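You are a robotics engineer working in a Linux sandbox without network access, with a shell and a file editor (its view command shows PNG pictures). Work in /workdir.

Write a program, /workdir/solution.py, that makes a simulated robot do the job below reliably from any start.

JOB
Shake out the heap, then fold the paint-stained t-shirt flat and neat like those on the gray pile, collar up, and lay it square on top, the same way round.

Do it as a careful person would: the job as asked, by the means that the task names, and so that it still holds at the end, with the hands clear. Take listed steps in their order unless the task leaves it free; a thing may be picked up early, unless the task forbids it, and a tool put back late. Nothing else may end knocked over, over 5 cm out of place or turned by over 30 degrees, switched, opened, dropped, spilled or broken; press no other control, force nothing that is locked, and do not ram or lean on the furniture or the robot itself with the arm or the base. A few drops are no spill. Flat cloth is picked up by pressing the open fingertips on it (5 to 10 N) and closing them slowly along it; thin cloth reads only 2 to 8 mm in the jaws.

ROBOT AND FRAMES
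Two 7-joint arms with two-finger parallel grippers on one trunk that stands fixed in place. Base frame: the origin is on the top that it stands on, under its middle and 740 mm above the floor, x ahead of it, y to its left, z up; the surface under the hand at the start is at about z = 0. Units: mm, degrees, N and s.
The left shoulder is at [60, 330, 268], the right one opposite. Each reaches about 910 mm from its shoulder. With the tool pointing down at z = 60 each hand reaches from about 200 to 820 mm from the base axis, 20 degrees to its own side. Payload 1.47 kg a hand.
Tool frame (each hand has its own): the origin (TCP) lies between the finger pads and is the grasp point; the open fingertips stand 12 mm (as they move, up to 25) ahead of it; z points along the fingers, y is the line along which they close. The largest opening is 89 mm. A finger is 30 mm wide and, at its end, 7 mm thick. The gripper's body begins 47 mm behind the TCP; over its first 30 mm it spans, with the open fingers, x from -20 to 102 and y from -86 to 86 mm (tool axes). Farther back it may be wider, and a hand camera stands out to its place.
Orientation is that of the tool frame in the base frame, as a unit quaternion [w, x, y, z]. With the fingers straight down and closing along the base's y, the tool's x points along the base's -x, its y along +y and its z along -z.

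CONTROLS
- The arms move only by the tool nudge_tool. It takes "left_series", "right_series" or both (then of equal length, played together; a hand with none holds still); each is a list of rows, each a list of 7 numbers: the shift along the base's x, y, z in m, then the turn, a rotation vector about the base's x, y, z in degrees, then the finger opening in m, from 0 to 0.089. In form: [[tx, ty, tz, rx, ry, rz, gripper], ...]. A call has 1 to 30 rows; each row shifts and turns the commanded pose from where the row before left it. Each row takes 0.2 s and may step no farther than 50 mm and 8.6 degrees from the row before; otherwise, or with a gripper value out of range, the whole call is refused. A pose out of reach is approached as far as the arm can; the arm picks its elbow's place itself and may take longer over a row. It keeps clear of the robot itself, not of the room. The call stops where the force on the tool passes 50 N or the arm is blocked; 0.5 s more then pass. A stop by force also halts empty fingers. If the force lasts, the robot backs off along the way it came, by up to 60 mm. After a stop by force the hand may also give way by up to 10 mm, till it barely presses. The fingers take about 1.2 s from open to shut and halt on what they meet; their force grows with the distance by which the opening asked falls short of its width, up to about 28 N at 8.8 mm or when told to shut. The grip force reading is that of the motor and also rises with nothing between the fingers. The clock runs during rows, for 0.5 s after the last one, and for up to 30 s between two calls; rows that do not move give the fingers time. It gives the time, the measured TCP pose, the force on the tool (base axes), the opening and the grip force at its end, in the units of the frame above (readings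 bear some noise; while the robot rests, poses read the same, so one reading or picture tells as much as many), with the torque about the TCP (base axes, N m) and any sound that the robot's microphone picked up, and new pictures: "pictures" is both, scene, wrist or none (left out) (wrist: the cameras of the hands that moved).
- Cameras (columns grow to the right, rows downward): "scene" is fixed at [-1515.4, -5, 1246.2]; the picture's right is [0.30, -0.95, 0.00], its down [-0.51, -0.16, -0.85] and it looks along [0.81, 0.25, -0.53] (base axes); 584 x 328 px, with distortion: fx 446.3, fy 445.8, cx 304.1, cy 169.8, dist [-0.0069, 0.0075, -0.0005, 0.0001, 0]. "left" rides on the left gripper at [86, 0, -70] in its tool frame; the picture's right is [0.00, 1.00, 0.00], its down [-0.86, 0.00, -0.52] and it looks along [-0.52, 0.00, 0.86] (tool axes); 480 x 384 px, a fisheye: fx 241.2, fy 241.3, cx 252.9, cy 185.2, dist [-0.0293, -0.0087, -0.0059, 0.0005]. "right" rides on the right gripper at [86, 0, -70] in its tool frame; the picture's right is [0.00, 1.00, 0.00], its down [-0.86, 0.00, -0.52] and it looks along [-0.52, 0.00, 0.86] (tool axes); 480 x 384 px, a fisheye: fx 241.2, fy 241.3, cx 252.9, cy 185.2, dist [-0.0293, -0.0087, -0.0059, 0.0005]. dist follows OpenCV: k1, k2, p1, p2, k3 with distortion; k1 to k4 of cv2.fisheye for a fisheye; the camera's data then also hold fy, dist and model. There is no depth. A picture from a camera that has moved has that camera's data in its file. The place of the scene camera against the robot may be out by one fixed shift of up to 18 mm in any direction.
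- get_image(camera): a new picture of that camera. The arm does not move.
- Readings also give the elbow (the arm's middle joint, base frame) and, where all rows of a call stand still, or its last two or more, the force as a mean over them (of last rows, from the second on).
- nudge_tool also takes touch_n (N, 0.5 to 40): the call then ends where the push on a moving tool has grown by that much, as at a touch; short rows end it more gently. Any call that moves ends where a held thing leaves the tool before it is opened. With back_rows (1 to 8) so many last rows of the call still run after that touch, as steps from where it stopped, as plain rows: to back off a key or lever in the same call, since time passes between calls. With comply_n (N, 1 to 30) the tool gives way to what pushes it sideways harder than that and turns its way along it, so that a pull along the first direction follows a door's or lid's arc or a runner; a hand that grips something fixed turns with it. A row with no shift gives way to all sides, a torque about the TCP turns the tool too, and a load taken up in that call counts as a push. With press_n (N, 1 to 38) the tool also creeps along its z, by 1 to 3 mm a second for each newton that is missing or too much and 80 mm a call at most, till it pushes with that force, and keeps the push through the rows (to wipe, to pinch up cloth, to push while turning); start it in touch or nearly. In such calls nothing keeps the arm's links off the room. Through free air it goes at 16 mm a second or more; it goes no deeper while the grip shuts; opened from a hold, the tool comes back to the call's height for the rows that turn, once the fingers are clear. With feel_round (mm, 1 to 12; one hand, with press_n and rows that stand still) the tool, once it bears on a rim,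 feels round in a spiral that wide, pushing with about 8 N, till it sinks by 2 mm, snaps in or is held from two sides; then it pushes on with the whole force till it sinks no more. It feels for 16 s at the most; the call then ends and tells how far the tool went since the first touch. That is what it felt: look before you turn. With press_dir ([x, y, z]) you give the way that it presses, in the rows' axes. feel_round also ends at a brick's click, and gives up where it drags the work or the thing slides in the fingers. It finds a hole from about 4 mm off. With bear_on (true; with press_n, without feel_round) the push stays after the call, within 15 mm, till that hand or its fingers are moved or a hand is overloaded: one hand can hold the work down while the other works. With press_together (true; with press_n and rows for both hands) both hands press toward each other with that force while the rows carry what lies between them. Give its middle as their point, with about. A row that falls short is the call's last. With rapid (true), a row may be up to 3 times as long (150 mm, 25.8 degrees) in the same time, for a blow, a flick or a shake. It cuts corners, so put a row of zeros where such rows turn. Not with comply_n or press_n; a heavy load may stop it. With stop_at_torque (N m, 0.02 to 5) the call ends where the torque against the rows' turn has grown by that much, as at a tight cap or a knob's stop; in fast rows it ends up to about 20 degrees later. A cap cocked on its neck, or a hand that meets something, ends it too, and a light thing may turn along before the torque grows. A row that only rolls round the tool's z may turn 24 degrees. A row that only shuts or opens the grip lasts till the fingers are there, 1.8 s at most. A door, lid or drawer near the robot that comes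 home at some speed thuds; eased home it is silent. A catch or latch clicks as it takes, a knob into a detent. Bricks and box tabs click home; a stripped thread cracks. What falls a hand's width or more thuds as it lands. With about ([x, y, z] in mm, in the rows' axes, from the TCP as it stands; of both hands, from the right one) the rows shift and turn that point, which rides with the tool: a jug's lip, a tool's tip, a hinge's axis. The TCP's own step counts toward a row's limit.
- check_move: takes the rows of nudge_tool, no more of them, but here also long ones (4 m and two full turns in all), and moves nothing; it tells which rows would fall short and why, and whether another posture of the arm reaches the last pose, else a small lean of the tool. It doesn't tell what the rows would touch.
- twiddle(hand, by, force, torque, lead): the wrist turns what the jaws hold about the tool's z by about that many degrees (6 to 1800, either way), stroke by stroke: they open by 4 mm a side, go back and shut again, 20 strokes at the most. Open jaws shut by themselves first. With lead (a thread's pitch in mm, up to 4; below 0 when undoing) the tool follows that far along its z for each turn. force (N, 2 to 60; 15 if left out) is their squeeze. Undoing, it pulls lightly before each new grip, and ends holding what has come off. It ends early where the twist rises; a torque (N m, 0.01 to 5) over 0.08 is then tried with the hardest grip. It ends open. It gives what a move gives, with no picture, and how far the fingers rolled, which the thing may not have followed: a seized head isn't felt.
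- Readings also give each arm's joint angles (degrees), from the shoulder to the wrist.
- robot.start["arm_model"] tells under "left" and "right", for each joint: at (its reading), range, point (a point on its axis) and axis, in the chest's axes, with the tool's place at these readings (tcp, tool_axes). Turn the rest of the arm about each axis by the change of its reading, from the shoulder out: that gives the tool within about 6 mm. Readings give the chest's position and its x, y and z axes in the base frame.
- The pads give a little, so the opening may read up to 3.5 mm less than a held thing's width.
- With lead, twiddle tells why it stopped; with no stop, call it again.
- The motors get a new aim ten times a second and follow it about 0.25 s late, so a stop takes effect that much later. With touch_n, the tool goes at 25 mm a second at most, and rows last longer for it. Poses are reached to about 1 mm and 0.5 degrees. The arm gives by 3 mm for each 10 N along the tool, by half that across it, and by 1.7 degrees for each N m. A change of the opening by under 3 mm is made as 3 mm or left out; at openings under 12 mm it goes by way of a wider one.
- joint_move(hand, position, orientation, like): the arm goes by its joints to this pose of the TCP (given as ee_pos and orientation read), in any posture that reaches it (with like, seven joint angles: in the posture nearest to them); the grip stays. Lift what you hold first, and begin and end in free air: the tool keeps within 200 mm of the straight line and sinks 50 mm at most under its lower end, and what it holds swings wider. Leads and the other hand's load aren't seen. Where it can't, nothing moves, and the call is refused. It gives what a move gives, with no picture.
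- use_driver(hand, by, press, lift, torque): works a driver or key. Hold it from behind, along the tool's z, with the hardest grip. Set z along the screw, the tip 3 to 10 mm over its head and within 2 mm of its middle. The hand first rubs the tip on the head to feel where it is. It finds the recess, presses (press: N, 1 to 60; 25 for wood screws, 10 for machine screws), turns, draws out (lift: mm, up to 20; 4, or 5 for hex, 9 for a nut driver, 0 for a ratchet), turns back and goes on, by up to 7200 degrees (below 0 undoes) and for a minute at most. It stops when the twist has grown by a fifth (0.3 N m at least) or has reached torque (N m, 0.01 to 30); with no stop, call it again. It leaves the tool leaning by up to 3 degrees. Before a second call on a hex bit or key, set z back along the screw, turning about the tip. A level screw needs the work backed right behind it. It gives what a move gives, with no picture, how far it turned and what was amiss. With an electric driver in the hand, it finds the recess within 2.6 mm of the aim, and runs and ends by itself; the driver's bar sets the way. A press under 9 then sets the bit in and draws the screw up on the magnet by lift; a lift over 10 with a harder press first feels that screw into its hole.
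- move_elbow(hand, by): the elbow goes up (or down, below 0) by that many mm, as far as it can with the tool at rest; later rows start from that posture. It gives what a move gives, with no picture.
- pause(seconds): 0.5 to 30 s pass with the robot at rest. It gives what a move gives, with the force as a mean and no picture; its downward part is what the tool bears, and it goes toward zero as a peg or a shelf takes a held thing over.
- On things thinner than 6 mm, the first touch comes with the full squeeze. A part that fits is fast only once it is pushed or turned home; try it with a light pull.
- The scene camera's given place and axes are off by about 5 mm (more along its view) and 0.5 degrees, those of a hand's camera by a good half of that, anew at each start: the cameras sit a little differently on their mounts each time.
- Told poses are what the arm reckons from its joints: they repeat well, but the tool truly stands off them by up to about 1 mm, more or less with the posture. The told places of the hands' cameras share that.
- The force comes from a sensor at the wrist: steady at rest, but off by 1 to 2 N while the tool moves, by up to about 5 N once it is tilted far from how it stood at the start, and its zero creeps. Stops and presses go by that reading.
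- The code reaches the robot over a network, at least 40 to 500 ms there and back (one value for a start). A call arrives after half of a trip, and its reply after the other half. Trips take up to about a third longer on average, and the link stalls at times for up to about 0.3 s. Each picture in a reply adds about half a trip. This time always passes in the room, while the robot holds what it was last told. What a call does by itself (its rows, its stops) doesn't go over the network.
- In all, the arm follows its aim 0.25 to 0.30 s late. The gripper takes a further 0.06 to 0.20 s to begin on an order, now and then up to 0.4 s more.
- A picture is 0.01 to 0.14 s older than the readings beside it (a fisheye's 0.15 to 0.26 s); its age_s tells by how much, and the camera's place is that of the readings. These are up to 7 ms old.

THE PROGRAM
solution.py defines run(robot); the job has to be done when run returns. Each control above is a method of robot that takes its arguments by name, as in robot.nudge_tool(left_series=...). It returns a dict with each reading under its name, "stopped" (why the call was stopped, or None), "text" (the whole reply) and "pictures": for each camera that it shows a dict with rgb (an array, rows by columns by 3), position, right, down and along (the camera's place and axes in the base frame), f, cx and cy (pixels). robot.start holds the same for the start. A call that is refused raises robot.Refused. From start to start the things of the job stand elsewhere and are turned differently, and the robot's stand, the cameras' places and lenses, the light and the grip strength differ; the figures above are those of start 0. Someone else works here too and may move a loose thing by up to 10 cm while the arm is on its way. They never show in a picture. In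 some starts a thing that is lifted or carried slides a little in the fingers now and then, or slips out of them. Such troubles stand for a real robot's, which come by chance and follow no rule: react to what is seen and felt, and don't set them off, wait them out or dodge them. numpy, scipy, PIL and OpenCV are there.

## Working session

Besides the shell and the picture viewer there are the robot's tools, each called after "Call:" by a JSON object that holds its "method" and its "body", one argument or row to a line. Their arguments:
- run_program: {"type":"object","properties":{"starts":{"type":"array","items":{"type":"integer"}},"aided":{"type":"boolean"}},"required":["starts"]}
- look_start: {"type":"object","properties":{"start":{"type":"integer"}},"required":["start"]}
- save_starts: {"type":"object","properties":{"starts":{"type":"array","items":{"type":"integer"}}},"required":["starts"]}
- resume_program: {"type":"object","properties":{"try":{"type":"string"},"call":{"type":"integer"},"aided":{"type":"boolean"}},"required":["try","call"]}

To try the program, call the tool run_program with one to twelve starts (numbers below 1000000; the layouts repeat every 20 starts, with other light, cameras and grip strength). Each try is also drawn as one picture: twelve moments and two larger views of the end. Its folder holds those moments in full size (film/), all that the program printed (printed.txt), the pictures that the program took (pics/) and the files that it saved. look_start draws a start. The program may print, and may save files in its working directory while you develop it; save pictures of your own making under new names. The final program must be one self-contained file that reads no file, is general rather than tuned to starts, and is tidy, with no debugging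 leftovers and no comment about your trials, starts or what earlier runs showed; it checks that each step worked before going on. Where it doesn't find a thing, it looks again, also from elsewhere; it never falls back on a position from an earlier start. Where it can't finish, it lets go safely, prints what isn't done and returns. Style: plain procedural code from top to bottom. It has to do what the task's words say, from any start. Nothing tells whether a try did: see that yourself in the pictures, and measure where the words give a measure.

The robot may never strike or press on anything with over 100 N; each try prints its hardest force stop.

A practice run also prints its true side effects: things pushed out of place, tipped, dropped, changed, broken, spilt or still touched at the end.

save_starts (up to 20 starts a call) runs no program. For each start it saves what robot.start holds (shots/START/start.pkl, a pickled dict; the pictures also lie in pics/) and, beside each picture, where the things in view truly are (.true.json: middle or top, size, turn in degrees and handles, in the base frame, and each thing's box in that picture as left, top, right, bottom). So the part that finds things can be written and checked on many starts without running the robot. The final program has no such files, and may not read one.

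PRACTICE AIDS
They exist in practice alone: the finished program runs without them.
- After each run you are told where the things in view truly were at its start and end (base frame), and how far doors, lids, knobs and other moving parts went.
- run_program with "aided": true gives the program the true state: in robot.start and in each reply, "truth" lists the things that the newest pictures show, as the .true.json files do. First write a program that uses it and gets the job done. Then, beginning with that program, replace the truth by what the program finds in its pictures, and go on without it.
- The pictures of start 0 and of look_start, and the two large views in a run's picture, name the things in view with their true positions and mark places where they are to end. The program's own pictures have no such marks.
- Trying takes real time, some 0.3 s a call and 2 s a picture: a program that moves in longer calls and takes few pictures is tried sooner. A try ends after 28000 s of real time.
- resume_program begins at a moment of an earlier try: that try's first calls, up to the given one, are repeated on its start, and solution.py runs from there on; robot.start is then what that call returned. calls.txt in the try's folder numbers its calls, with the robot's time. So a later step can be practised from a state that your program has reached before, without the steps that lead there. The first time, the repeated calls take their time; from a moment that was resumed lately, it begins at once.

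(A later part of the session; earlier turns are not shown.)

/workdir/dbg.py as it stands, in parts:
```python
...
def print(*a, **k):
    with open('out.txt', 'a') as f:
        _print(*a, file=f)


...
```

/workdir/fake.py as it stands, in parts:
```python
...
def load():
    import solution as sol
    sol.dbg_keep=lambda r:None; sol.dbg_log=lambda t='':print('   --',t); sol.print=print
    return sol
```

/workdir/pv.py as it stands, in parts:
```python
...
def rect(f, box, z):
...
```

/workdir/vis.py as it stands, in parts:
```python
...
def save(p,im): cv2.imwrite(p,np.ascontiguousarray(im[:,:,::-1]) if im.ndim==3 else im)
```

```bash
cd /workdir && for s in 31 32 33 39; do echo "=== $s"; grep -v "^gap" runs/023_start$s/out.txt | cut -c1-170; done
```

```text
=== 31
   truth #0 [[371, 24, 2], [232, 33, 1], [303, 131, 2], [311, -20, 1], [89, 29, 2]] open 0.13 top 131.0 down
pile [432. 499.  -9. 358. 283.]
   swivel right -7 [ 1. 33.] joint j1 2 err 1.0
pinched #10 t=18.1 wall=184 | l [362, 36, 0] w=4.0 ff=28 F=[-0.6, -1.2, 4.1] | r [500, -350, 620] w=88.8 ff=0 F=[0.3, -0.3, -0.2]
   truth #15 [[477, -321, 2], [501, -113, 54], [386, 56, 1], [480, -58, 25], [385, -11, 1]] open 0.18 top 93.0 up
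pinched #16 t=44.1 wall=703 | l [400, 330, 480] w=60.0 ff=0 F=[-0.2, -0.3, 0.1] | r [438, 84, 0] w=4.8 ff=18 F=[0.2, -1.4, 10.1]
   truth #20 [[423, -165, 2], [474, -339, 1], [445, -293, 280], [497, -227, 21], [516, -379, 127]] open 0.12 top 374.0 down
pinched #21 t=61.4 wall=1044 | l [442, -168, 0] w=6.7 ff=23 F=[-2.3, -1.4, 9.3] | r [480, -340, 345] w=4.0 ff=28 F=[-0.1, 0.0, 0.1]
   truth #27 [[591, 120, 664], [603, 56, 422], [559, -286, 653], [645, 149, 632], [665, -219, 537]] open 0.17 top 693.0 down
laid #28 t=78.0 wall=1494 | l [208, 79, 318] w=5.6 ff=19 F=[0.2, -2.0, -1.2] | r [340, -404, 225] w=4.0 ff=28 F=[0.2, 1.7, 0.0]
   truth #29 [[192, 66, 301], [190, 18, 48], [280, -339, 233], [254, 102, 262], [350, -229, 97]] open 0.18 top 345.0 up
   truth #30 [[192, 66, 301], [211, 23, 46], [280, -339, 233], [255, 102, 263], [348, -229, 96]] open 0.18 top 345.0 down
   ribs 9 2
   turn ('left', 0)
   truth #32 [[169, 55, 40], [214, -36, 2], [279, -354, 119], [259, 58, 1], [368, -280, 5]] open 0.21 top 178.0 down
   OFF #33 t=87.1 wall=1710 | l [390, -346, 3] w=60.0 ff=0 F=[0.1, 4.2, 1.4] | r [340, -404, 150] w=4.0 ff=28 F=[-0.2, -3.5, -1.0]
['stops so far: 1, the hardest at 57 N', 'stopped in row 7 (right hand): the force on the tool passed its limit at 57 N (the readings are from after the stop) (hand on th
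A step failed: stopped in row 7 (right hand): the force on the tool passed its limit at 57 N (the readings are from after the stop) (hand on the other arm); the commanded
   truth #34 [[169, 55, 40], [214, -36, 2], [270, -363, 109], [259, 57, 1], [368, -279, 2]] open 0.22 top 167.0 down
   truth #39 [[230, -230, 43], [428, -243, 7], [331, -68, 68], [329, -221, 1], [389, -52, 49]] open 0.14 top 126.0 up
pile [432. 499.  -9. 357. 283.]
pinched #46 t=114.7 wall=2154 | l [444, -136, 0] w=3.5 ff=22 F=[-1.3, -1.1, 9.2] | r [500, -350, 620] w=88.8 ff=0 F=[0.4, -0.6, -0.3]
   truth #51 [[409, 55, 2], [431, -50, 1], [377, -229, 87], [435, -108, 5], [415, -320, 56]] open 0.22 top 105.0 down
pinched #52 t=137.0 wall=2546 | l [400, 330, 480] w=59.5 ff=0 F=[-0.2, -0.3, -0.1] | r [414, 74, 0] w=26.9 ff=23 F=[0.6, -1.3, 20.7]
   truth #56 [[500, -310, 303], [423, -255, 207], [342, -219, 1], [456, -230, 61], [445, -156, 7]] open 0.15 top 354.0 up
pinched #57 t=154.7 wall=2905 | l [452, -156, 0] w=2.9 ff=28 F=[-0.2, -0.4, 3.0] | r [480, -340, 345] w=6.7 ff=13 F=[0.1, -0.1, -0.1]
   truth #64 [[615, -332, 677], [559, -403, 532], [596, 120, 394], [639, 7, 390], [591, 170, 686]] open 0.18 top 700.0 down
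   swivel right 10 [ 1. 26.] joint j1 0 err 0.0
laid #66 t=176.7 wall=3396 | l [203, 106, 318] w=2.9 ff=28 F=[0.0, -1.0, -0.9] | r [340, -404, 225] w=6.4 ff=12 F=[-0.2, 1.4, 0.1]
   truth #67 [[349, -354, 210], [288, -452, 114], [237, 91, 35], [272, 1, 6], [202, 106, 329]] open 0.17 top 336.0 down
   truth #68 [[349, -354, 210], [288, -451, 114], [206, 86, 33], [272, 1, 6], [202, 106, 329]] open 0.17 top 336.0 down
   ribs 74 12
   turn ('left', 0)
   truth #70 [[341, -356, 117], [296, -474, 40], [236, 20, 5], [279, -35, 1], [179, 95, 20]] open 0.22 top 169.0 down
A step failed: no cloth within reach of the left hand
   truth #76 [[417, -56, 17], [405, -54, 18], [320, -280, 9], [460, -161, 3], [203, -207, 10]] open 0.17 top 114.0 up
pile [433. 499.  -9. 360. 283.]
pinched #83 t=214.1 wall=4047 | l [458, -130, 0] w=7.2 ff=4 F=[-0.9, -1.2, 4.2] | r [500, -350, 620] w=88.8 ff=0 F=[0.9, -0.1, -0.4]
   truth #88 [[418, 44, 33], [463, 150, 2], [378, -1, 1], [470, -300, 89], [518, -170, 7]] open 0.24 top 101.0 up
pinched #89 t=241.8 wall=4874 | l [400, 330, 480] w=60.0 ff=0 F=[-0.6, -0.2, -0.3] | r [496, 176, 0] w=7.2 ff=6 F=[0.4, -0.8, 6.2]
   truth #93 [[399, -240, 42], [445, -331, 324], [547, -282, 1], [478, -163, 1], [475, -73, 17]] open 0.18 top 364.0 up
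pinched #94 t=263.7 wall=5636 | l [446, -48, 0] w=8.0 ff=3 F=[-1.9, -1.5, 7.3] | r [480, -340, 345] w=3.2 ff=28 F=[0.4, 0.0, 0.5]
TIME CAP
=== 32
   truth #0 [[176, -91, 2], [223, 40, 1], [298, -55, 2], [150, -22, 1], [258, 179, 2]] open 0.13 top 131.0 down
pile [432. 360.  -3. 352. 285.]
   swivel right -9 [-7. 35.] joint j1 1 err 0.0
pinched #10 t=17.1 wall=282 | l [324, 28, 0] w=7.4 ff=13 F=[-1.6, 5.0, 23.7] | r [500, -350, 620] w=88.9 ff=0 F=[-0.4, -0.4, -0.2]
   truth #15 [[490, -185, 2], [441, -274, 25], [464, -296, 1], [404, 8, 1], [499, -205, 1]] open 0.19 top 97.0 up
pinched #16 t=38.9 wall=694 | l [400, 330, 480] w=60.1 ff=0 F=[0.3, -0.1, 0.4] | r [402, 18, 0] w=4.7 ff=19 F=[0.8, 0.1, 3.7]
   truth #20 [[358, -248, 27], [458, -120, 2], [503, -166, 1], [471, -341, 352], [534, -349, 21]] open 0.18 top 373.0 down
pinched #21 t=56.4 wall=1021 | l [458, -126, 0] w=3.5 ff=25 F=[0.1, -1.0, 4.6] | r [480, -340, 345] w=4.3 ff=18 F=[0.2, -0.1, -0.5]
   truth #31 [[617, 35, 389], [598, 279, 674], [591, 93, 207], [590, -376, 678], [591, -255, 340]] open 0.12 top 705.0 up
   truth #33 [[389, 24, 6], [295, 279, 234], [554, 92, 4], [322, -375, 245], [438, -259, 2]] open 0.34 top 268.0 down
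   ribs 141 166
   turn ('left', 0)
   truth #36 [[386, 9, 6], [320, 260, 62], [544, 94, 4], [323, -375, 156], [450, -266, 2]] open 0.43 top 179.0 down
pinched #37 t=91.4 wall=1810 | l [526, 90, 0] w=7.4 ff=3 F=[-0.1, -1.1, 4.1] | r [330, -370, 150] w=4.3 ff=18 F=[0.0, 0.3, 0.0]
   truth #45 [[563, -298, 187], [600, 159, 173], [585, 303, 692], [592, -375, 678], [614, -45, 559]] open 0.12 top 706.0 up
   truth #47 [[573, -318, 2], [559, 152, 5], [299, 303, 260], [324, -375, 243], [316, -46, 122]] open 0.44 top 266.0 up
   ribs 178 64
   turn ('right', 50)
   truth #50 [[549, -320, 2], [562, 152, 5], [303, 303, 170], [322, -318, 8], [296, 3, 6]] open 0.48 top 175.0 up
pinched #51 t=119.3 wall=2357 | l [300, 288, 150] w=3.9 ff=22 F=[0.1, -0.6, 0.0] | r [554, 152, 0] w=4.3 ff=20 F=[0.1, -1.3, 4.6]
   truth #58 [[679, -360, 230], [601, -365, 673], [590, 119, 685], [555, -17, 65], [570, -79, 412]] open 0.09 top 694.0 down
   swivel right 10 [ 9. 27.] joint j1 -2 err 0.0
laid #60 t=138.4 wall=2766 | l [214, 11, 318] w=3.9 ff=22 F=[0.4, -1.3, -0.3] | r [307, -439, 225] w=3.9 ff=19 F=[-0.1, 1.5, -0.2]
   truth #61 [[587, -465, 9], [301, -440, 218], [217, 25, 337], [620, -31, 9], [277, -145, 45]] open 0.46 top 341.0 down
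   ribs 99 119
   held fit [ 369. -573.   99.] 8940.0 9320.0
   truth #64 [[558, -464, 9], [300, -440, 268], [217, 24, 387], [584, -33, 9], [261, -144, 88]] open 0.42 top 391.0 down
   turn ('left', 0)
   truth #67 [[560, -464, 7], [299, -439, 144], [256, -27, 17], [582, -32, 9], [228, -147, 1]] open 0.48 top 170.0 down
pinched #68 t=157.9 wall=3214 | l [582, -20, 0] w=9.0 ff=3 F=[-0.9, -1.7, 6.4] | r [307, -439, 150] w=3.9 ff=19 F=[0.0, 0.2, 0.0]
   truth #76 [[623, -62, 379], [599, -366, 669], [566, -184, 232], [602, 349, 683], [593, 168, 347]] open 0.14 top 693.0 down
   truth #78 [[409, -58, 6], [322, -365, 233], [530, -198, 1], [304, 351, 240], [432, 160, 2]] open 0.33 top 263.0 up
   ribs 37 36
   turn ('left', 0)
   truth #81 [[410, -73, 7], [321, -365, 145], [534, -201, 1], [298, 297, 57], [421, 147, 2]] open 0.41 top 169.0 up
pinched #82 t=186.8 wall=3721 | l [512, -168, 0] w=4.3 ff=23 F=[-0.5, -0.8, 3.2] | r [330, -370, 150] w=3.9 ff=19 F=[0.1, 0.0, -0.1]
   truth #90 [[641, -350, 295], [600, -364, 673], [602, 138, 670], [572, -36, 50], [601, 140, 373]] open 0.11 top 692.0 down
laid #91 t=205.3 wall=4449 | l [213, 19, 318] w=3.9 ff=22 F=[0.3, -2.9, -0.7] | r [307, -439, 225] w=3.9 ff=20 F=[-0.5, 2.5, 0.2]
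   truth #92 [[496, -498, 7], [301, -435, 220], [224, 52, 321], [639, -5, 1], [278, 96, 36]] open 0.53 top 335.0 down
   ribs 85 36
   truth #95 [[379, -498, 8], [300, -435, 320], [224, 51, 422], [517, -16, 1], [203, 82, 114]] open 0.33 top 435.0 down
   turn ('right', 0)
   truth #98 [[374, -498, 16], [314, -388, 18], [223, 52, 155], [517, -16, 1], [159, 59, 2]] open 0.4 top 167.0 down
pinched #99 t=219.6 wall=4897 | l [213, 19, 150] w=3.9 ff=22 F=[-0.3, -0.5, 0.4] | r [514, -40, 0] w=4.3 ff=18 F=[-0.9, 1.0, 5.3]
   truth #112 [[585, -257, 161], [571, 204, 195], [610, 314, 681], [606, -362, 690], [612, -33, 556]] open 0.12 top 699.0 down
   truth #114 [[566, -264, 2], [588, 192, 2], [308, 314, 236], [342, -361, 245], [319, -32, 119]] open 0.47 top 262.0 up
   ribs 3 93
   turn ('right', 50)
TIME CAP
=== 33
   truth #0 [[365, -1, 2], [231, 33, 1], [318, 116, 2], [299, -34, 1], [89, 55, 2]] open 0.13 top 131.0 down
pile [448. 360.  13. 354. 293.]
   swivel right -7 [ 3. 35.] joint j1 1 err 0.0
pinched #10 t=23.3 wall=306 | l [350, 16, 0] w=7.9 ff=3 F=[-0.9, -2.0, 7.9] | r [500, -350, 620] w=88.8 ff=0 F=[0.0, 0.5, -0.3]
   truth #15 [[494, -281, 2], [474, -174, 17], [392, 83, 1], [521, -113, 7], [485, 39, 10]] open 0.2 top 90.0 up
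pinched #16 t=46.3 wall=695 | l [400, 330, 480] w=60.1 ff=0 F=[0.0, 0.0, 0.2] | r [416, 72, 0] w=8.2 ff=26 F=[2.1, -0.5, 9.8]
   truth #20 [[521, -165, 18], [473, -341, 21], [471, -336, 334], [508, -295, 1], [524, -306, 127]] open 0.14 top 381.0 down
pinched #21 t=67.8 wall=1133 | l [482, -196, 0] w=8.9 ff=6 F=[-0.4, -0.5, 5.4] | r [480, -340, 345] w=7.9 ff=24 F=[0.4, 0.5, -1.1]
   truth #29 [[590, 146, 668], [641, 42, 599], [601, -369, 666], [637, 110, 516], [644, -255, 496]] open 0.18 top 703.0 down
laid #30 t=88.7 wall=1752 | l [205, 83, 318] w=5.0 ff=26 F=[0.2, -1.1, -0.9] | r [307, -439, 225] w=7.6 ff=24 F=[0.0, 1.3, -0.8]
   truth #31 [[184, 67, 306], [256, -32, 212], [302, -445, 215], [229, 43, 141], [301, -301, 56]] open 0.18 top 339.0 down
   truth #32 [[184, 67, 306], [259, -31, 212], [302, -445, 215], [238, 45, 140], [315, -300, 57]] open 0.19 top 338.0 down
   ribs 0 0
   turn ('left', 0)
   truth #34 [[177, 123, 7], [284, -73, 25], [299, -446, 139], [266, 13, 1], [321, -324, 2]] open 0.22 top 184.0 down
A step failed: no cloth within reach of the left hand
   truth #40 [[180, -227, 2], [383, -174, 18], [379, -79, 86], [345, -216, 1], [396, -45, 32]] open 0.16 top 130.0 up
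pile [448. 361.  13. 355. 293.]
pinched #47 t=122.8 wall=2386 | l [450, -98, 0] w=7.3 ff=20 F=[-1.2, -0.8, 9.0] | r [500, -350, 620] w=88.8 ff=0 F=[0.3, 0.6, -0.2]
   truth #52 [[554, -79, 6], [473, -118, 1], [362, -190, 58], [449, -359, 6], [436, -256, 82]] open 0.18 top 120.0 up
pinched #53 t=146.1 wall=2824 | l [400, 330, 480] w=59.7 ff=0 F=[-0.1, 0.0, -0.3] | r [442, -6, 0] w=3.6 ff=23 F=[0.5, -0.7, 4.1]
   truth #57 [[509, -346, 113], [470, -312, 172], [365, -215, 1], [570, -234, 8], [436, -83, 2]] open 0.2 top 364.0 down
pinched #58 t=167.1 wall=3244 | l [446, -68, 0] w=7.9 ff=5 F=[-0.7, -0.7, 3.6] | r [480, -340, 345] w=3.6 ff=22 F=[0.6, 0.6, -1.0]
   truth #67 [[610, -147, 627], [605, -209, 610], [541, 110, 410], [650, 129, 437], [609, 271, 678]] open 0.18 top 699.0 down
   truth #69 [[324, -148, 185], [315, -211, 170], [249, 105, 1], [333, 129, 1], [306, 271, 234]] open 0.18 top 263.0 down
   ribs 0 0
   turn ('left', 0)
   truth #72 [[353, -181, 45], [315, -235, 49], [241, 99, 1], [343, 108, 1], [336, 248, 75]] open 0.26 top 169.0 down
pinched #73 t=198.4 wall=3907 | l [390, 48, 0] w=7.6 ff=18 F=[-0.6, -2.5, 10.7] | r [330, -370, 150] w=3.6 ff=23 F=[0.7, 1.6, -0.8]
   truth #78 [[587, -223, 525], [569, -249, 537], [573, -92, 166], [618, 139, 558], [599, 81, 363]] open 0.14 top 693.0 down
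laid #79 t=212.7 wall=4521 | l [213, 17, 318] w=3.6 ff=28 F=[0.5, -3.2, -1.3] | r [307, -439, 225] w=3.6 ff=22 F=[-0.5, 3.9, 0.3]
   truth #80 [[245, -286, 104], [271, -324, 117], [488, -128, 11], [192, 65, 188], [252, 2, 12]] open 0.25 top 333.0 up
   ribs 48 18
   turn ('left', 0)
   truth #83 [[245, -297, 23], [283, -363, 33], [488, -128, 11], [209, 49, 4], [252, 4, 4]] open 0.29 top 172.0 up
pinched #84 t=225.3 wall=4878 | l [472, -136, 0] w=4.3 ff=28 F=[-0.6, -0.7, 2.4] | r [307, -439, 150] w=3.6 ff=22 F=[0.1, 0.4, -0.4]
   truth #93 [[617, -272, 493], [590, -265, 528], [593, 221, 685], [560, -152, 118], [564, 145, 340]] open 0.15 top 695.0 down
   truth #95 [[373, -302, 82], [338, -278, 104], [298, 220, 250], [471, -157, 1], [470, 147, 2]] open 0.35 top 265.0 down
   ribs 54 20
   turn ('right', 0)
TIME CAP
=== 39
   truth #0 [[103, -22, 2], [225, 45, 1], [217, -76, 2], [129, 47, 1], [343, 125, 2]] open 0.13 top 132.0 down
pile [418. 372.   6. 356. 291.]
   swivel right -7 [ 4. 37.] joint j1 0 err 1.0
pinched #10 t=14.2 wall=258 | l [340, 88, 0] w=11.1 ff=20 F=[-4.1, -3.2, 20.0] | r [500, -350, 620] w=88.8 ff=0 F=[0.8, -0.6, -0.6]
   truth #15 [[410, -61, 2], [415, -130, 1], [402, -244, 24], [425, -151, 60], [499, -278, 15]] open 0.15 top 122.0 down
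pinched #16 t=33.6 wall=707 | l [400, 330, 480] w=59.6 ff=0 F=[-0.4, 0.1, -0.3] | r [414, -64, 0] w=8.1 ff=16 F=[0.6, -0.9, 5.9]
   truth #20 [[479, -338, 342], [499, -326, 12], [379, -88, 15], [442, -348, 1], [474, -151, 35]] open 0.15 top 370.0 up
pinched #21 t=48.0 wall=970 | l [408, -102, 0] w=3.7 ff=22 F=[-1.9, -0.4, 6.4] | r [480, -340, 345] w=7.0 ff=15 F=[0.0, 0.4, -0.4]
   truth #30 [[602, -371, 675], [633, -148, 411], [592, 263, 673], [609, -182, 198], [595, 163, 335]] open 0.13 top 696.0 up
   truth #32 [[329, -370, 233], [385, -155, 15], [290, 264, 236], [587, -199, 1], [478, 154, 2]] open 0.39 top 261.0 up
   ribs 39 55
   turn ('left', 0)
   truth #35 [[328, -369, 144], [386, -165, 15], [248, 111, 14], [587, -198, 1], [467, 149, 2]] open 0.42 top 174.0 up
pinched #36 t=74.0 wall=1505 | l [572, -184, 2] w=4.1 ff=17 F=[-1.3, 0.2, 3.2] | r [330, -370, 150] w=6.7 ff=14 F=[-0.3, 0.3, -0.5]
   truth #45 [[603, -370, 674], [607, -405, 339], [582, -60, 52], [603, 151, 676], [562, 156, 352]] open 0.12 top 697.0 up
laid #46 t=90.6 wall=1834 | l [209, 48, 318] w=3.7 ff=17 F=[0.3, -1.4, -1.1] | r [307, -439, 225] w=5.2 ff=22 F=[-0.6, 1.1, -0.1]
   truth #47 [[306, -438, 220], [448, -498, 1], [643, -21, 11], [215, 63, 322], [300, 44, 19]] open 0.49 top 341.0 up
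   ribs 85 125
   held fit [ 233. -525.   84.] 560.0 6044.0
folded #49 t=94.7 wall=1943 | l [334, 64, 18] w=3.7 ff=17 F=[-0.5, -1.2, 0.5] | r [295, -440, 18] w=4.8 ff=22 F=[-0.9, 1.4, 0.7]
   truth #51 [[303, -436, 21], [446, -499, 1], [644, -21, 11], [355, 61, 35], [321, 52, 2]] open 0.57 top 52.0 up
   ribs 87 236
   flat fit [ 245. -535.   85.] 4876.0 stains 192.0 layout [ 378. -470.   97.]
   hem top 0.0 645.0
   swivel right -27 [ 1. 26.] joint j1 -79 err 4.0
   OFF #54 t=103.5 wall=2017 | l [415, 70, -1] w=55.5 ff=0 F=[-1.7, 0.5, -2.0] | r [370, -462, 1] w=55.9 ff=0 F=[-0.5, 0.4, -0.3]
['stops so far: 1, the hardest at 50 N', 'stopped in row 10 (right hand): the force on the tool passed its limit at 50 N (the readings are from after the stop); the comma
A step failed: stopped in row 10 (right hand): the force on the tool passed its limit at 50 N (the readings are from after the stop); the commanded pose is now the measur
pile [417. 373.   7. 354. 292.]
pinched #66 t=120.6 wall=2113 | l [634, -38, 0] w=4.4 ff=14 F=[-0.8, -0.5, 1.2] | r [500, -350, 620] w=88.8 ff=0 F=[0.1, -0.9, -0.1]
   truth #71 [[525, -25, 2], [582, -37, 6], [475, -294, 18], [399, 23, 1], [431, -99, 75]] open 0.23 top 98.0 down
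   swivel right 30 [-16.  68.] joint j1 -6 err 1.0
pinched #73 t=143.0 wall=2435 | l [400, 330, 480] w=60.3 ff=0 F=[-0.4, -0.1, -0.3] | r [424, 40, 0] w=5.2 ff=14 F=[1.0, 0.5, 4.0]
   truth #77 [[380, -293, 14], [533, -45, 2], [481, -183, 1], [454, -337, 350], [420, -394, 39]] open 0.2 top 374.0 down
pinched #78 t=157.8 wall=2767 | l [544, -60, 0] w=3.3 ff=22 F=[-0.4, -0.1, 0.0] | r [480, -340, 345] w=4.8 ff=13 F=[-0.6, -0.4, -0.6]
   truth #86 [[580, -7, 380], [601, 277, 674], [637, 101, 237], [582, -382, 664], [591, -248, 348]] open 0.13 top 700.0 down
   truth #88 [[346, -5, 2], [295, 278, 237], [604, 77, 7], [306, -382, 240], [462, -272, 2]] open 0.38 top 264.0 down
   ribs 137 288
   turn ('left', 0)
   truth #91 [[347, -20, 2], [319, 289, 50], [597, 79, 7], [305, -383, 154], [463, -273, 2]] open 0.45 top 178.0 down
pinched #92 t=187.4 wall=3366 | l [584, 16, 0] w=3.3 ff=13 F=[-0.6, -0.1, -0.2] | r [330, -370, 150] w=4.8 ff=14 F=[-0.4, 0.4, -0.2]
   truth #99 [[608, -340, 224], [569, 94, 146], [626, 253, 656], [583, -378, 660], [621, -43, 570]] open 0.11 top 700.0 down
   truth #101 [[555, -364, 2], [563, 74, 1], [316, 258, 213], [305, -377, 238], [324, -44, 131]] open 0.43 top 263.0 up
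   ribs 174 202
   turn ('right', 50)
   truth #104 [[535, -366, 2], [563, 74, 2], [308, 262, 124], [338, -320, 20], [301, -2, 6]] open 0.49 top 165.0 up
pinched #105 t=209.7 wall=3758 | l [300, 260, 150] w=3.3 ff=13 F=[-0.2, -0.2, -0.5] | r [576, 92, 0] w=5.2 ff=15 F=[-0.7, -0.6, 5.2]
   truth #113 [[686, -401, 239], [598, -375, 658], [627, 118, 659], [564, 14, 81], [564, -28, 445]] open 0.1 top 694.0 down
   swivel right 14 [-1. 27.] joint j1 -2 err 1.0
laid #115 t=226.8 wall=4383 | l [210, 43, 318] w=3.3 ff=13 F=[0.2, -1.4, -1.3] | r [307, -439, 225] w=4.4 ff=22 F=[-0.6, 1.3, -0.4]
   truth #116 [[566, -463, 2], [294, -453, 215], [206, 39, 283], [588, 19, 7], [250, -83, 68]] open 0.47 top 331.0 down
   ribs 99 132
   held fit [ 334. -499.   99.] 12300.0 6792.0
   turn ('left', 0)
   truth #119 [[566, -463, 2], [293, -455, 140], [255, -24, 12], [583, 20, 7], [232, -96, 2]] open 0.53 top 174.0 down
A step failed: the controller broke the call off; the robot may have moved
   truth #120 [[566, -463, 2], [293, -455, 140], [255, -24, 12], [574, 29, 11], [232, -96, 2]] open 0.52 top 174.0 down
   truth #125 [[360, -185, 2], [364, -209, 77], [259, -216, 1], [398, 20, 16], [341, 25, 10]] open 0.2 top 117.0 down
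pile [418. 371.   6. 356. 292.]
pinched #132 t=269.5 wall=5539 | l [450, -138, 0] w=0.0 ff=18 F=[-0.3, -1.3, 2.7] | r [500, -350, 620] w=88.8 ff=0 F=[0.1, -0.8, 0.0]
   truth #134 [[361, -185, 2], [396, -196, 61], [259, -216, 1], [398, 20, 16], [341, 25, 10]] open 0.21 top 103.0 down
TIME CAP
```

```bash
cd /workdir && cat pv.py show.py mont.py off.py; ls runs/023_start28 runs/023_start28/pics | head -150; grep "strip" runs/023_start28/out.txt runs/023_start30/out.txt
```

```text
"""python pv.py RUN... : pile before | after, in the pile's own frame, with the true box."""
import sys, glob, json, numpy as np, cv2, vis, solution as sol
def rect(f, box, z):
    p=vis.load(f); A,B=np.meshgrid(np.arange(230,-230,-.8),np.arange(190,-190,-.8),indexing='ij')
    P=box[:2]+A[...,None]*sol.unit(box[2])+B[...,None]*sol.unit(box[2]+90)
    u,v,_=sol.project(p,np.dstack([P,np.full_like(A,z)]))
    im=cv2.remap(p['rgb'],u.astype(np.float32),v.astype(np.float32),cv2.INTER_CUBIC).astype(np.float32)
    g=np.median(im[200:380,150:320].reshape(-1,3),0); im=np.clip((im/g-1)*260+165,0,255).astype(np.uint8)
    for m,c in ((0,(255,255,0)),(25,(255,0,0))):
        cv2.rectangle(im,(int((190-143-m)/.8),int((230-186-m)/.8)),(int((190+143+m)/.8),int((230+186+m)/.8)),c,1)
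    return im
ims=[]
for d in sys.argv[1:]:
    st=int(d.split('start')[-1].split('_')[0])
    T=json.load(open('shots/%d/pics/000_scene.true.json'%(st%20)))['things']; t=max((t for t in T if 'folded' in t['name']),key=lambda t:t['centre'][2])
    box=np.array([*t['centre'][:2],t['yaw']-90]); F=sorted(glob.glob(d+'/pics/*left.png'))
    near=[f for f in F if np.hypot(*(np.array(json.load(open(f[:-4]+'.json'))['position'][:2])-box[:2]))<110]
    if len(sys.argv)<4: ims.append(rect(near[-2],box,46))
    im=rect(near[-1],box,60); cv2.putText(im,d.split('/')[-1],(4,16),0,0.55,(255,255,0),1); ims.append(im)
while len(ims)>4 and len(ims)%4: ims.append(ims[0]*0)
vis.save('v/m.png',np.vstack([np.hstack(ims[i:i+4]) for i in range(0,len(ims),4)]))
"""python show.py RUN : strip maps, last scene pictures, and the pile before/after in one sheet."""
import sys,glob,cv2,numpy as np,subprocess
d=sys.argv[1]; subprocess.run(['python','pv.py',d]); pv=cv2.imread('v/m.png')
maps=[cv2.imread(f) for f in sorted(glob.glob(d+'/d*strip.png'))[-2:]]
sc=sorted(glob.glob(d+'/pics/*scene.png'))[-6:]
ims=[cv2.resize(cv2.imread(f)[0:210,260:460],None,fx=1.33,fy=1.33,interpolation=cv2.INTER_CUBIC) for f in sc]
out=np.zeros((640+280,1600,3),np.uint8); out[:pv.shape[0],:pv.shape[1]]=pv
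for k,m in enumerate(maps): out[320*k:320*k+320,950:1600]=m
row=np.hstack(ims); out[640:640+row.shape[0],:row.shape[1]]=row
cv2.imwrite('v/m.png',out)
import sys, cv2, numpy as np, glob, os
def mont(files, out, cols=4, w=480, h=384):
    ims=[]
    for f in files:
        im=cv2.imread(f); s=min(w/im.shape[1],h/im.shape[0]); im=cv2.resize(im,None,fx=s,fy=s,interpolation=cv2.INTER_AREA if s<1 else cv2.INTER_CUBIC)
        c=np.zeros((h,w,3),np.uint8); c[:im.shape[0],:im.shape[1]]=im[:h,:w]
        cv2.putText(c,os.path.basename(f)[:-4],(2,h-6),0,0.5,(0,255,255),1); ims.append(c)
    while len(ims)%cols: ims.append(np.zeros((h,w,3),np.uint8))
    cv2.imwrite(out,np.vstack([np.hstack(ims[i:i+cols]) for i in range(0,len(ims),cols)]))
if __name__=='__main__':
    fs=[f for f in sorted(glob.glob(sys.argv[1])) if not os.path.basename(f).startswith('000_')]
    a=[int(v) for v in sys.argv[2:]]
    mont(fs,'v/m.png',*a)
"""Offline replay of a try's pictures through the program's perception."""
import json, glob, pickle, numpy as np, cv2, vis, os
import solution as sol
from solution import S
class R: pass
sol.dbg_keep=lambda r:None; sol.print=print
def open_run(d,base=None):
    """Returns {call: pic}; base is the run whose first look is used."""
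    if base: open_run(base)
    log=[json.loads(l) for l in open(d+'/log.jsonl')]
    st=int(d.split('start')[-1].split('_')[0]); r=R(); r.start=dict(log[0])
    if 'arm_model' not in r.start: r.start['arm_model']=pickle.load(open('/workdir/shots/%d/start.pkl'%(st%20),'rb'))['arm_model']
    sol.begin(r)
    files=sorted(f for f in glob.glob(d+'/pics/*.png') if not os.path.basename(f).startswith('000_') and 'scene' not in f)
    ent=[e for e in log if e['call']>0 and e['shots'] and e['shots']!=['scene']]
    files=files[len(files)-len(ent):]; pics={}; last=log[0]; full={}
    for e in log:
        if 'left_joint angles' in e and not e['shots']: last=e
        full[e['call']]=last
    for f,e in zip(files,ent):
        p=vis.load(f); hand=e['shots'][0]; assert hand in f
        S['reply']=full[e['call']]; p['robot']=sol.robot_pixels(p,hand); p.update(hand=hand,call=e['call'],reply=S['reply'],file=f,pose=e['pose'])
        nxt=[t for x in log if x['call']>=e['call'] for t in x.get('truth',[]) if 'paint' in t['name']]
        p['truth']=nxt[0] if nxt else None
        pics[e['call']]=p
    if not base:
        it=iter(list(pics.values())); mv,sh=sol.move,sol.shot; sol.move=lambda *a,**k:None; sol.shot=lambda h:next(it); sol.first_look(); sol.move,sol.shot=mv,sh
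    return pics
def view_at(pics,call,z=3):
    g=[p for c,p in pics.items() if c in (call-1,call)]
    v=sol.see_shirt(g,z); v['truth']=g[-1]['truth']; return v
def image(view,lines=(),marks=(),text=''):
    im=np.clip(view['image']*1.2,0,255).astype(np.uint8); truth=view.get('truth')
    cv2.drawContours(im,cv2.findContours(view['cloth'].astype(np.uint8),cv2.RETR_EXTERNAL,cv2.CHAIN_APPROX_NONE)[0],-1,(0,255,0),1)
    for l in lines: cv2.polylines(im,[np.round(sol.cell_of(l)).astype(np.int32)],True,(255,255,0),1)
    for p in marks: cv2.circle(im,tuple(int(v) for v in sol.cell_of(np.array(p)[:2])),4,(255,0,0),-1)
    if truth:
        for p,t in zip(truth['own_corners']+[truth['neck']],'HHSSN'): cv2.putText(im,t,tuple(int(v) for v in sol.cell_of(p[:2])+[-4,4]),0,0.4,(0,0,255) if p[2]<60 else (0,255,255),1)
    cv2.putText(im,text,(2,314),0,0.45,(255,255,0),1)
    return im
def sheet(ims,cols=2,out='/workdir/v/m.png'):
    ims=list(ims)
    while len(ims)%cols: ims.append(np.zeros_like(ims[0]))
    vis.save(out,np.vstack([np.hstack(ims[i:i+cols]) for i in range(0,len(ims),cols)]))
runs/023_start28:
calls.txt
d008_tip.png
d014_tip.png
d020_tip.png
d033_laid.png
d035_tip.png
d046_held.png
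d050_flat.png
d064_flat.png
d077_flat.png
d091_strip.png
d104_end.png
d118_tip.png
film
film.png
log.jsonl
out.txt
pics
printed.txt
solution.py

runs/023_start28/pics:
000_left.json
000_left.png
000_right.json
000_right.png
000_scene.json
000_scene.png
002_left.json
002_left.png
003_right.json
003_right.png
006_left.json
006_left.png
007_right.json
007_right.png
009_left.json
009_left.png
018_right.json
018_right.png
026_left.json
026_left.png
039_scene.json
039_scene.png
041_left.json
041_left.png
042_right.json
042_right.png
045_left.json
045_left.png
056_scene.json
056_scene.png
058_left.json
058_left.png
059_right.json
059_right.png
064_left.json
064_left.png
065_right.json
065_right.png
077_scene.json
077_scene.png
081_left.json
081_left.png
082_right.json
082_right.png
093_scene.json
093_scene.png
097_left.json
097_left.png
098_right.json
098_right.png
109_scene.json
109_scene.png
114_left.json
114_left.png
115_right.json
115_right.png
117_left.json
117_left.png
125_scene.json
125_scene.png
129_scene.json
129_scene.png
130_left.json
130_left.png
139_left.json
139_left.png
140_right.json
140_right.png
142_left.json
142_left.png
143_right.json
143_right.png
145_left.json
145_left.png
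runs/023_start28/out.txt:   strip [ 455. -427.   94.] [-136.0, -137.0, -138.0, -140.0, -141.0, -142.0, -141.0, -141.0, -138.0, -139.0, -138.0, -137.0, -135.0, -134.0, -131.0] [132.0, 114.0, 135.0, 136.0, 135.0, 134.0, 134.0, 135.0, 130.0, 129.0, 130.0, 130.0, 131.0, 130.0, 131.0] 268.0 [5.0, 7.0, 6.0, 6.0, 9.0] [679.0, 674.0, 670.0, 669.0, 672.0] 2388.0
runs/023_start30/out.txt:   strip [ 449. -419.   93.] [-132.0, -133.0, -132.0, -136.0, -135.0, -136.0, -135.0, -137.0, -136.0, -133.0, -132.0, -129.0, -129.0, -128.0, -127.0] [124.0, nan, 125.0, 126.0, 125.0, 124.0, 122.0, 123.0, 126.0, 127.0, 125.0, 126.0, 129.0, 132.0, 133.0] 260.0 [8.0, 11.0, 14.0, 11.0, 12.0] [684.0, 681.0, 680.0, 681.0, 686.0] 2372.0
```

```bash
cd /workdir && python - <<'E'
import glob,json,numpy as np,cv2,vis,solution as sol,importlib,sys
sys.argv=['x']
src=open('pv.py').read().split('ims=[]')[0]; exec(src)
ims=[]
for d,b,a in (('runs/023_start28','117','130'),('runs/023_start30',None,None)):
    st=int(d.split('start')[-1])
    T=json.load(open('shots/%d/pics/000_scene.true.json'%(st%20)))['things']; t=max((t for t in T if 'folded' in t['name']),key=lambda t:t['centre'][2])
    box=np.array([*t['centre'][:2],t['yaw']-90]); F=sorted(glob.glob(d+'/pics/*left.png'))
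    if b: fb,fa=[d+'/pics/%s_left.png'%k for k in (b,a)]
    else: fb,fa=F[-2:]
    ims+= [rect(fb,box,46),rect(fa,box,60)]
top=np.hstack(ims)
maps=[cv2.imread(glob.glob(d+'/d*strip.png')[0])[:,:,::-1] for d in ('runs/023_start28','runs/023_start30')]
row=np.zeros((320,top.shape[1],3),np.uint8); row[:,:1300]=np.hstack(maps)
vis.save('v/m.png',np.vstack([top,row]))
E
```

```text
(no output)
```

View /workdir/v/m.png

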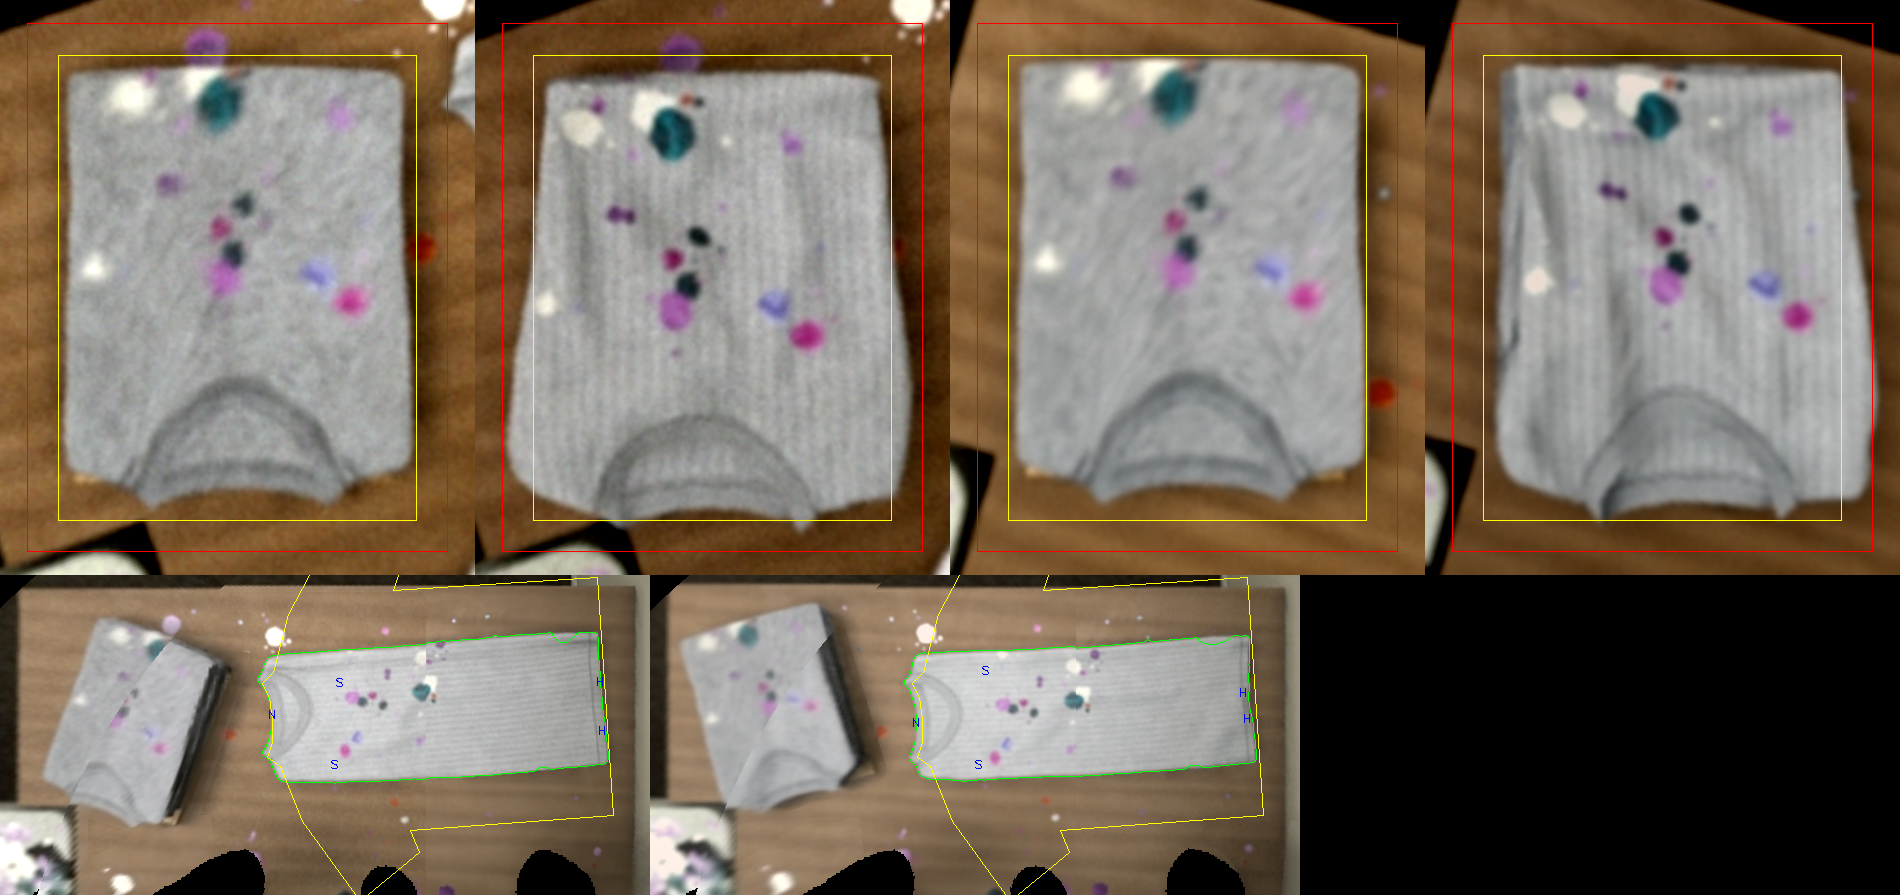

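```bash
cd /workdir && head -110 runs/023_start28/calls.txt | cut -c1-110
```

```text
1 3.5 s nudge_tool
2 3.7 s get_image
3 4.0 s get_image
4 6.1 s nudge_tool
5 6.3 s get_image
6 6.6 s get_image
7 9.3 s nudge_tool
8 9.5 s get_image
9 15.8 s nudge_tool
10 19.1 s nudge_tool
11 21.7 s nudge_tool
12 24.6 s nudge_tool
13 29.5 s nudge_tool
14 29.7 s get_image
15 40.0 s nudge_tool
16 43.4 s nudge_tool
17 44.6 s joint_move
18 47.2 s nudge_tool
19 50.3 s nudge_tool
20 50.5 s get_image
21 56.8 s nudge_tool
22 61.3 s nudge_tool
23 62.4 s nudge_tool
24 63.5 s nudge_tool
25 65.1 s nudge_tool
26 66.4 s nudge_tool
27 67.7 s nudge_tool
28 68.6 s nudge_tool
29 71.3 s nudge_tool
30 71.5 s get_image
31 74.9 s nudge_tool
32 75.1 s get_image
33 75.4 s get_image
34 79.9 s nudge_tool
35 80.1 s get_image
36 86.0 s nudge_tool
37 89.9 s nudge_tool
38 91.6 s nudge_tool
39 92.5 s nudge_tool
40 93.4 s nudge_tool
41 94.3 s nudge_tool
42 97.0 s nudge_tool
43 97.2 s get_image
44 101.9 s nudge_tool
45 102.1 s get_image
46 102.4 s get_image
47 106.2 s nudge_tool
48 109.9 s nudge_tool
49 110.1 s get_image
50 110.4 s get_image
51 121.5 s nudge_tool
52 124.9 s nudge_tool
53 126.6 s nudge_tool
54 127.5 s nudge_tool
55 128.4 s nudge_tool
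56 129.3 s nudge_tool
57 130.3 s nudge_tool
58 131.2 s nudge_tool
59 132.9 s nudge_tool
60 133.2 s get_image
61 138.4 s nudge_tool
62 142.5 s nudge_tool
63 142.7 s get_image
64 143.1 s get_image
65 144.6 s joint_move
66 156.0 s nudge_tool
67 159.4 s nudge_tool
68 160.3 s nudge_tool
69 161.3 s nudge_tool
70 162.2 s nudge_tool
71 163.1 s nudge_tool
72 164.9 s nudge_tool
73 165.1 s get_image
74 170.2 s nudge_tool
75 174.3 s nudge_tool
76 174.5 s get_image
77 174.8 s get_image
78 176.4 s joint_move
79 187.9 s nudge_tool
80 192.6 s nudge_tool
81 193.6 s nudge_tool
82 194.5 s nudge_tool
83 195.5 s nudge_tool
84 196.4 s nudge_tool
85 198.1 s nudge_tool
86 198.3 s get_image
87 203.2 s nudge_tool
88 206.6 s nudge_tool
89 210.3 s nudge_tool
90 210.5 s get_image
91 210.8 s get_image
92 213.7 s nudge_tool
93 213.9 s get_image
94 216.7 s nudge_tool
95 223.6 s nudge_tool
96 227.8 s nudge_tool
97 231.0 s joint_move
98 235.5 s nudge_tool
99 235.7 s get_image
100 240.8 s nudge_tool
101 243.1 s nudge_tool
102 246.8 s nudge_tool
103 247.0 s get_image
104 247.3 s get_image
105 253.0 s nudge_tool
106 254.6 s nudge_tool
107 255.8 s joint_move
108 261.6 s nudge_tool
109 262.8 s move_elbow
110 265.5 s nudge_tool
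```

```bash
cd /workdir && python - <<'E'
import json
for st,calls in ((21,(93,94,95,96,97,98,99,100,101,102,103,104,105,106,107,108,109,110,111,112)),(39,(52,53,54,119,120,121))):
    log=[json.loads(l) for l in open('runs/023_start%d/log.jsonl'%st)]
    for e in log:
        if e['call'] in calls and 'right_joint angles' in e:
            print(st,e['call'],e['t'],e['right_ee_pos'],e['right_joint angles'],e['right_elbow'],e['left_ee_pos'], (e.get('stopped') or '')[:150])
    for e in log:
        if e.get('stopped'): print(e['text'][:900]); print()
E
tail -30 runs/023_start21/printed.txt | cut -c1-400; sed -n 105,118p runs/023_start21/calls.txt;  sed -n 118,124p runs/023_start39/calls.txt
```

```text
21 94 203.8 [427.3, -270.0, 491.8] [-77.3, -46.5, 41.1, 95.6, 39.1, 107.8, -26.7] [53.1, -141.0, 498.1] [428.4, 129.4, 492.0] 
21 95 206.3 [441.7, -459.4, 110.9] [-91.8, -13.0, 77.6, 142.4, 3.6, 38.8, -108.5] [113.0, -277.2, 555.9] [428.1, 107.7, 106.3] stopped in row 9 (right hand): the force on the tool passed its limit at 50 N (the readings are from after the stop); the commanded pose is now the me
21 97 207.9 [442.1, -459.1, 220.4] [-76.0, -25.9, 56.7, 133.1, 13.2, 59.4, -119.3] [78.0, -220.1, 544.0] [430.7, 105.9, 224.8] 
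21 98 211.1 [428.0, -269.1, 491.2] [-83.5, -50.4, 41.0, 94.7, 43.2, 111.5, -30.1] [71.9, -127.1, 485.1] [430.8, 128.8, 495.5] 
21 99 212.8 [397.8, -99.8, 501.7] [-77.1, -56.6, 43.3, 83.0, 52.7, 120.3, -9.3] [44.9, -103.9, 461.1] [399.9, 329.5, 505.8] 
21 102 215.4 [398.2, -139.1, 501.3] [-76.3, -55.7, 41.4, 87.4, 49.2, 118.6, -14.4] [42.0, -108.1, 466.0] [400.5, 249.6, 506.1] 
21 105 217.6 [493.1, -349.4, 629.3] [-88.8, -39.7, 35.9, 84.4, 53.3, 94.1, -33.0] [88.2, -175.2, 521.1] [400.7, 99.1, 505.5] 
21 108 240.8 [493.2, -349.0, 629.3] [-88.7, -39.8, 35.9, 84.5, 53.3, 94.0, -33.0] [86.9, -175.0, 520.0] [635.4, 41.8, 227.7] 
21 109 243.4 [492.9, -349.3, 629.3] [-9.0, -22.7, 3.1, 88.4, 5.1, 74.4, -5.4] [-3.1, -316.8, 559.0] [635.1, 41.7, 228.6] 
21 110 247.2 [427.7, -269.2, 491.6] [-7.3, -23.6, 12.0, 98.7, 4.1, 92.5, 5.0] [-7.9, -310.0, 556.9] [431.3, 128.1, 495.4] 
21 111 249.5 [398.1, -99.7, 501.5] [-3.0, -16.8, 31.3, 88.4, 3.2, 95.3, 28.8] [19.9, -301.1, 560.8] [400.8, 328.4, 504.8] 
t: 206.3
left_ee_pos: [428.1, 107.7, 106.3]
left_orientation: [0.001, 0.714, -0.7, -0.009]
left_wrist_force: [-0.7, 1.0, -2.2]
left_wrist_torque: [-0.1, -0.04, 0.0]
left_gripper_width: 55.7
left_finger_force: 0.0
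left_joint angles: [47.0, 3.9, -15.8, 134.2, 1.2, 43.1, -58.7]
left_elbow: [118.9, 288.0, 557.0]
right_ee_pos: [441.7, -459.4, 110.9]
right_orientation: [0.058, 0.696, 0.712, -0.071]
right_wrist_force: [-0.4, -0.2, 0.4]
right_wrist_torque: [0.03, -0.06, 0.0]
right_gripper_width: 56.0
right_finger_force: 0.1
right_joint angles: [-91.8, -13.0, 77.6, 142.4, 3.6, 38.8, -108.5]
right_elbow: [113.0, -277.2, 555.9]
left joints allow a turn about the tool's z of: [110.0, -230.0]
right joints allow a turn about the tool's z of: [330.0, -70.0]
chest position: [0.2, -0.2, 268.1]
chest axes: [[1.0, -0.0001, -0.0001], [0.0001, 1.0, 0.0], [0.0001, 0.0, 1.0]]
stops so far: 1, the hardest at 50

39 53 100.8 [427.4, -269.8, 491.2] [-75.0, -44.9, 41.3, 95.7, 37.4, 106.7, -25.3] [47.2, -148.1, 503.2] [427.9, 130.3, 492.2] 
39 54 103.5 [367.2, -460.0, 67.4] [-75.6, -16.1, 61.2, 157.8, 6.4, 29.2, -105.9] [90.0, -264.0, 557.1] [411.3, 71.7, 63.2] stopped in row 10 (right hand): the force on the tool passed its limit at 50 N (the readings are from after the stop); the commanded pose is now the m
39 121 250.3 [307.1, -434.1, 224.7] [-4.9, -44.2, -8.6, 154.2, -16.7, 69.6, -70.3] [-107.0, -323.9, 514.1] [592.1, 26.5, 228.3] 
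t: 103.5
left_ee_pos: [411.3, 71.7, 63.2]
left_orientation: [-0.001, -0.674, 0.739, 0.01]
left_wrist_force: [-1.7, 0.5, -2.0]
left_wrist_torque: [-0.04, -0.2, 0.0]
left_gripper_width: 55.5
left_finger_force: 0.0
left_joint angles: [59.4, 11.2, -22.8, 134.4, 7.1, 36.6, -64.1]
left_elbow: [130.9, 249.9, 545.9]
right_ee_pos: [367.2, -460.0, 67.4]
right_orientation: [0.058, 0.733, 0.673, -0.076]
right_wrist_force: [-0.5, 0.4, -0.3]
right_wrist_torque: [-0.06, -0.05, 0.02]
right_gripper_width: 55.9
right_finger_force: 0.0
right_joint angles: [-75.6, -16.1, 61.2, 157.8, 6.4, 29.2, -105.9]
right_elbow: [90.0, -264.0, 557.1]
left joints allow a turn about the tool's z of: [110.0, -280.0]
right joints allow a turn about the tool's z of: [330.0, -80.0]
chest position: [-0.0, 0.0, 268.0]
chest axes: [[1.0, 0.0, -0.0001], [0.0, 1.0, 0.0], [0.0001, 0.0, 1.0]]
stops so far: 1, the hardest at 50 N
stop

-9 err 0.0
pile [425. 415.   3. 356. 280.]
pinched #119 t=269.4 wall=5075 | l [634, 44, 0] w=6.5 ff=3 F=[0.3, -0.5, 1.3] | r [500, -350, 620] w=88.7 ff=0 F=[-0.2, -0.1, -0.2]
   truth #124 [[469, -81, 11], [526, -14, 2], [455, 114, 8], [475, -365, 2], [445, -189, 30]] open 0.24 top 75.0 up
TIME CAP

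105 217.6 s nudge_tool
106 217.7 s get_image
107 239.0 s get_image
108 240.8 s nudge_tool
109 243.4 s joint_move
110 247.2 s nudge_tool
111 249.5 s nudge_tool
112 249.6 s get_image
113 249.8 s get_image
114 251.2 s nudge_tool
115 251.3 s get_image
116 251.6 s get_image
117 254.2 s nudge_tool
118 254.4 s get_image
118 231.0 s nudge_tool
119 231.1 s get_image
120 248.6 s get_image
121 250.3 s nudge_tool
122 254.5 s nudge_tool
123 257.7 s nudge_tool
124 259.3 s nudge_tool
```

```bash
cd /workdir && python - <<'E'
import json
for st in (21,39,31):
    log=[json.loads(l) for l in open('runs/023_start%d/log.jsonl'%st)]
    for e in log:
        if e.get('stopped'): print(e['text'][850:1900]); print()
E
ls runs/023_start21/pics/*scene.png runs/023_start39/pics/*scene.png; python - <<'E'
import json,glob
for st in (21,39):
  for f in sorted(glob.glob('/workdir/runs/023_start%d/pics/*scene.json'%st)):
    if 'true' in f: continue
    j=json.load(open(f)); print(f[-30:], {k:v for k,v in j.items() if k in('t','time','age_s')})
E
```

```text
001, 0.0, 1.0]]
stops so far: 1, the hardest at 50 N
stopped in row 9 (right hand): the force on the tool passed its limit at 50 N (the readings are from after the stop); the commanded pose is now the measured one

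0, 1.0]]
stops so far: 1, the hardest at 50 N
stopped in row 10 (right hand): the force on the tool passed its limit at 50 N (the readings are from after the stop); the commanded pose is now the measured one

 (right hand): the force on the tool passed its limit at 57 N (the readings are from after the stop) (hand on the other arm); the commanded pose is now the measured one

runs/023_start21/pics/000_scene.png
runs/023_start21/pics/038_scene.png
runs/023_start21/pics/053_scene.png
runs/023_start21/pics/069_scene.png
runs/023_start21/pics/091_scene.png
runs/023_start21/pics/106_scene.png
runs/023_start21/pics/117_scene.png
runs/023_start21/pics/131_scene.png
runs/023_start39/pics/000_scene.png
runs/023_start39/pics/039_scene.png
runs/023_start39/pics/058_scene.png
runs/023_start39/pics/070_scene.png
runs/023_start39/pics/108_scene.png
runs/023_start39/pics/122_scene.png
runs/023_start39/pics/137_scene.png
runs/023_start39/pics/146_scene.png
23_start21/pics/000_scene.json {'age_s': 0.114}
23_start21/pics/038_scene.json {'age_s': 0.086}
23_start21/pics/053_scene.json {'age_s': 0.103}
23_start21/pics/069_scene.json {'age_s': 0.105}
23_start21/pics/091_scene.json {'age_s': 0.103}
23_start21/pics/106_scene.json {'age_s': 0.11}
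23_start21/pics/117_scene.json {'age_s': 0.115}
23_start21/pics/131_scene.json {'age_s': 0.086}
23_start39/pics/000_scene.json {'age_s': 0.036}
23_start39/pics/039_scene.json {'age_s': 0.025}
23_start39/pics/058_scene.json {'age_s': 0.026}
23_start39/pics/070_scene.json {'age_s': 0.048}
23_start39/pics/108_scene.json {'age_s': 0.04}
23_start39/pics/122_scene.json {'age_s': 0.029}
23_start39/pics/137_scene.json {'age_s': 0.037}
23_start39/pics/146_scene.json {'age_s': 0.025}
```

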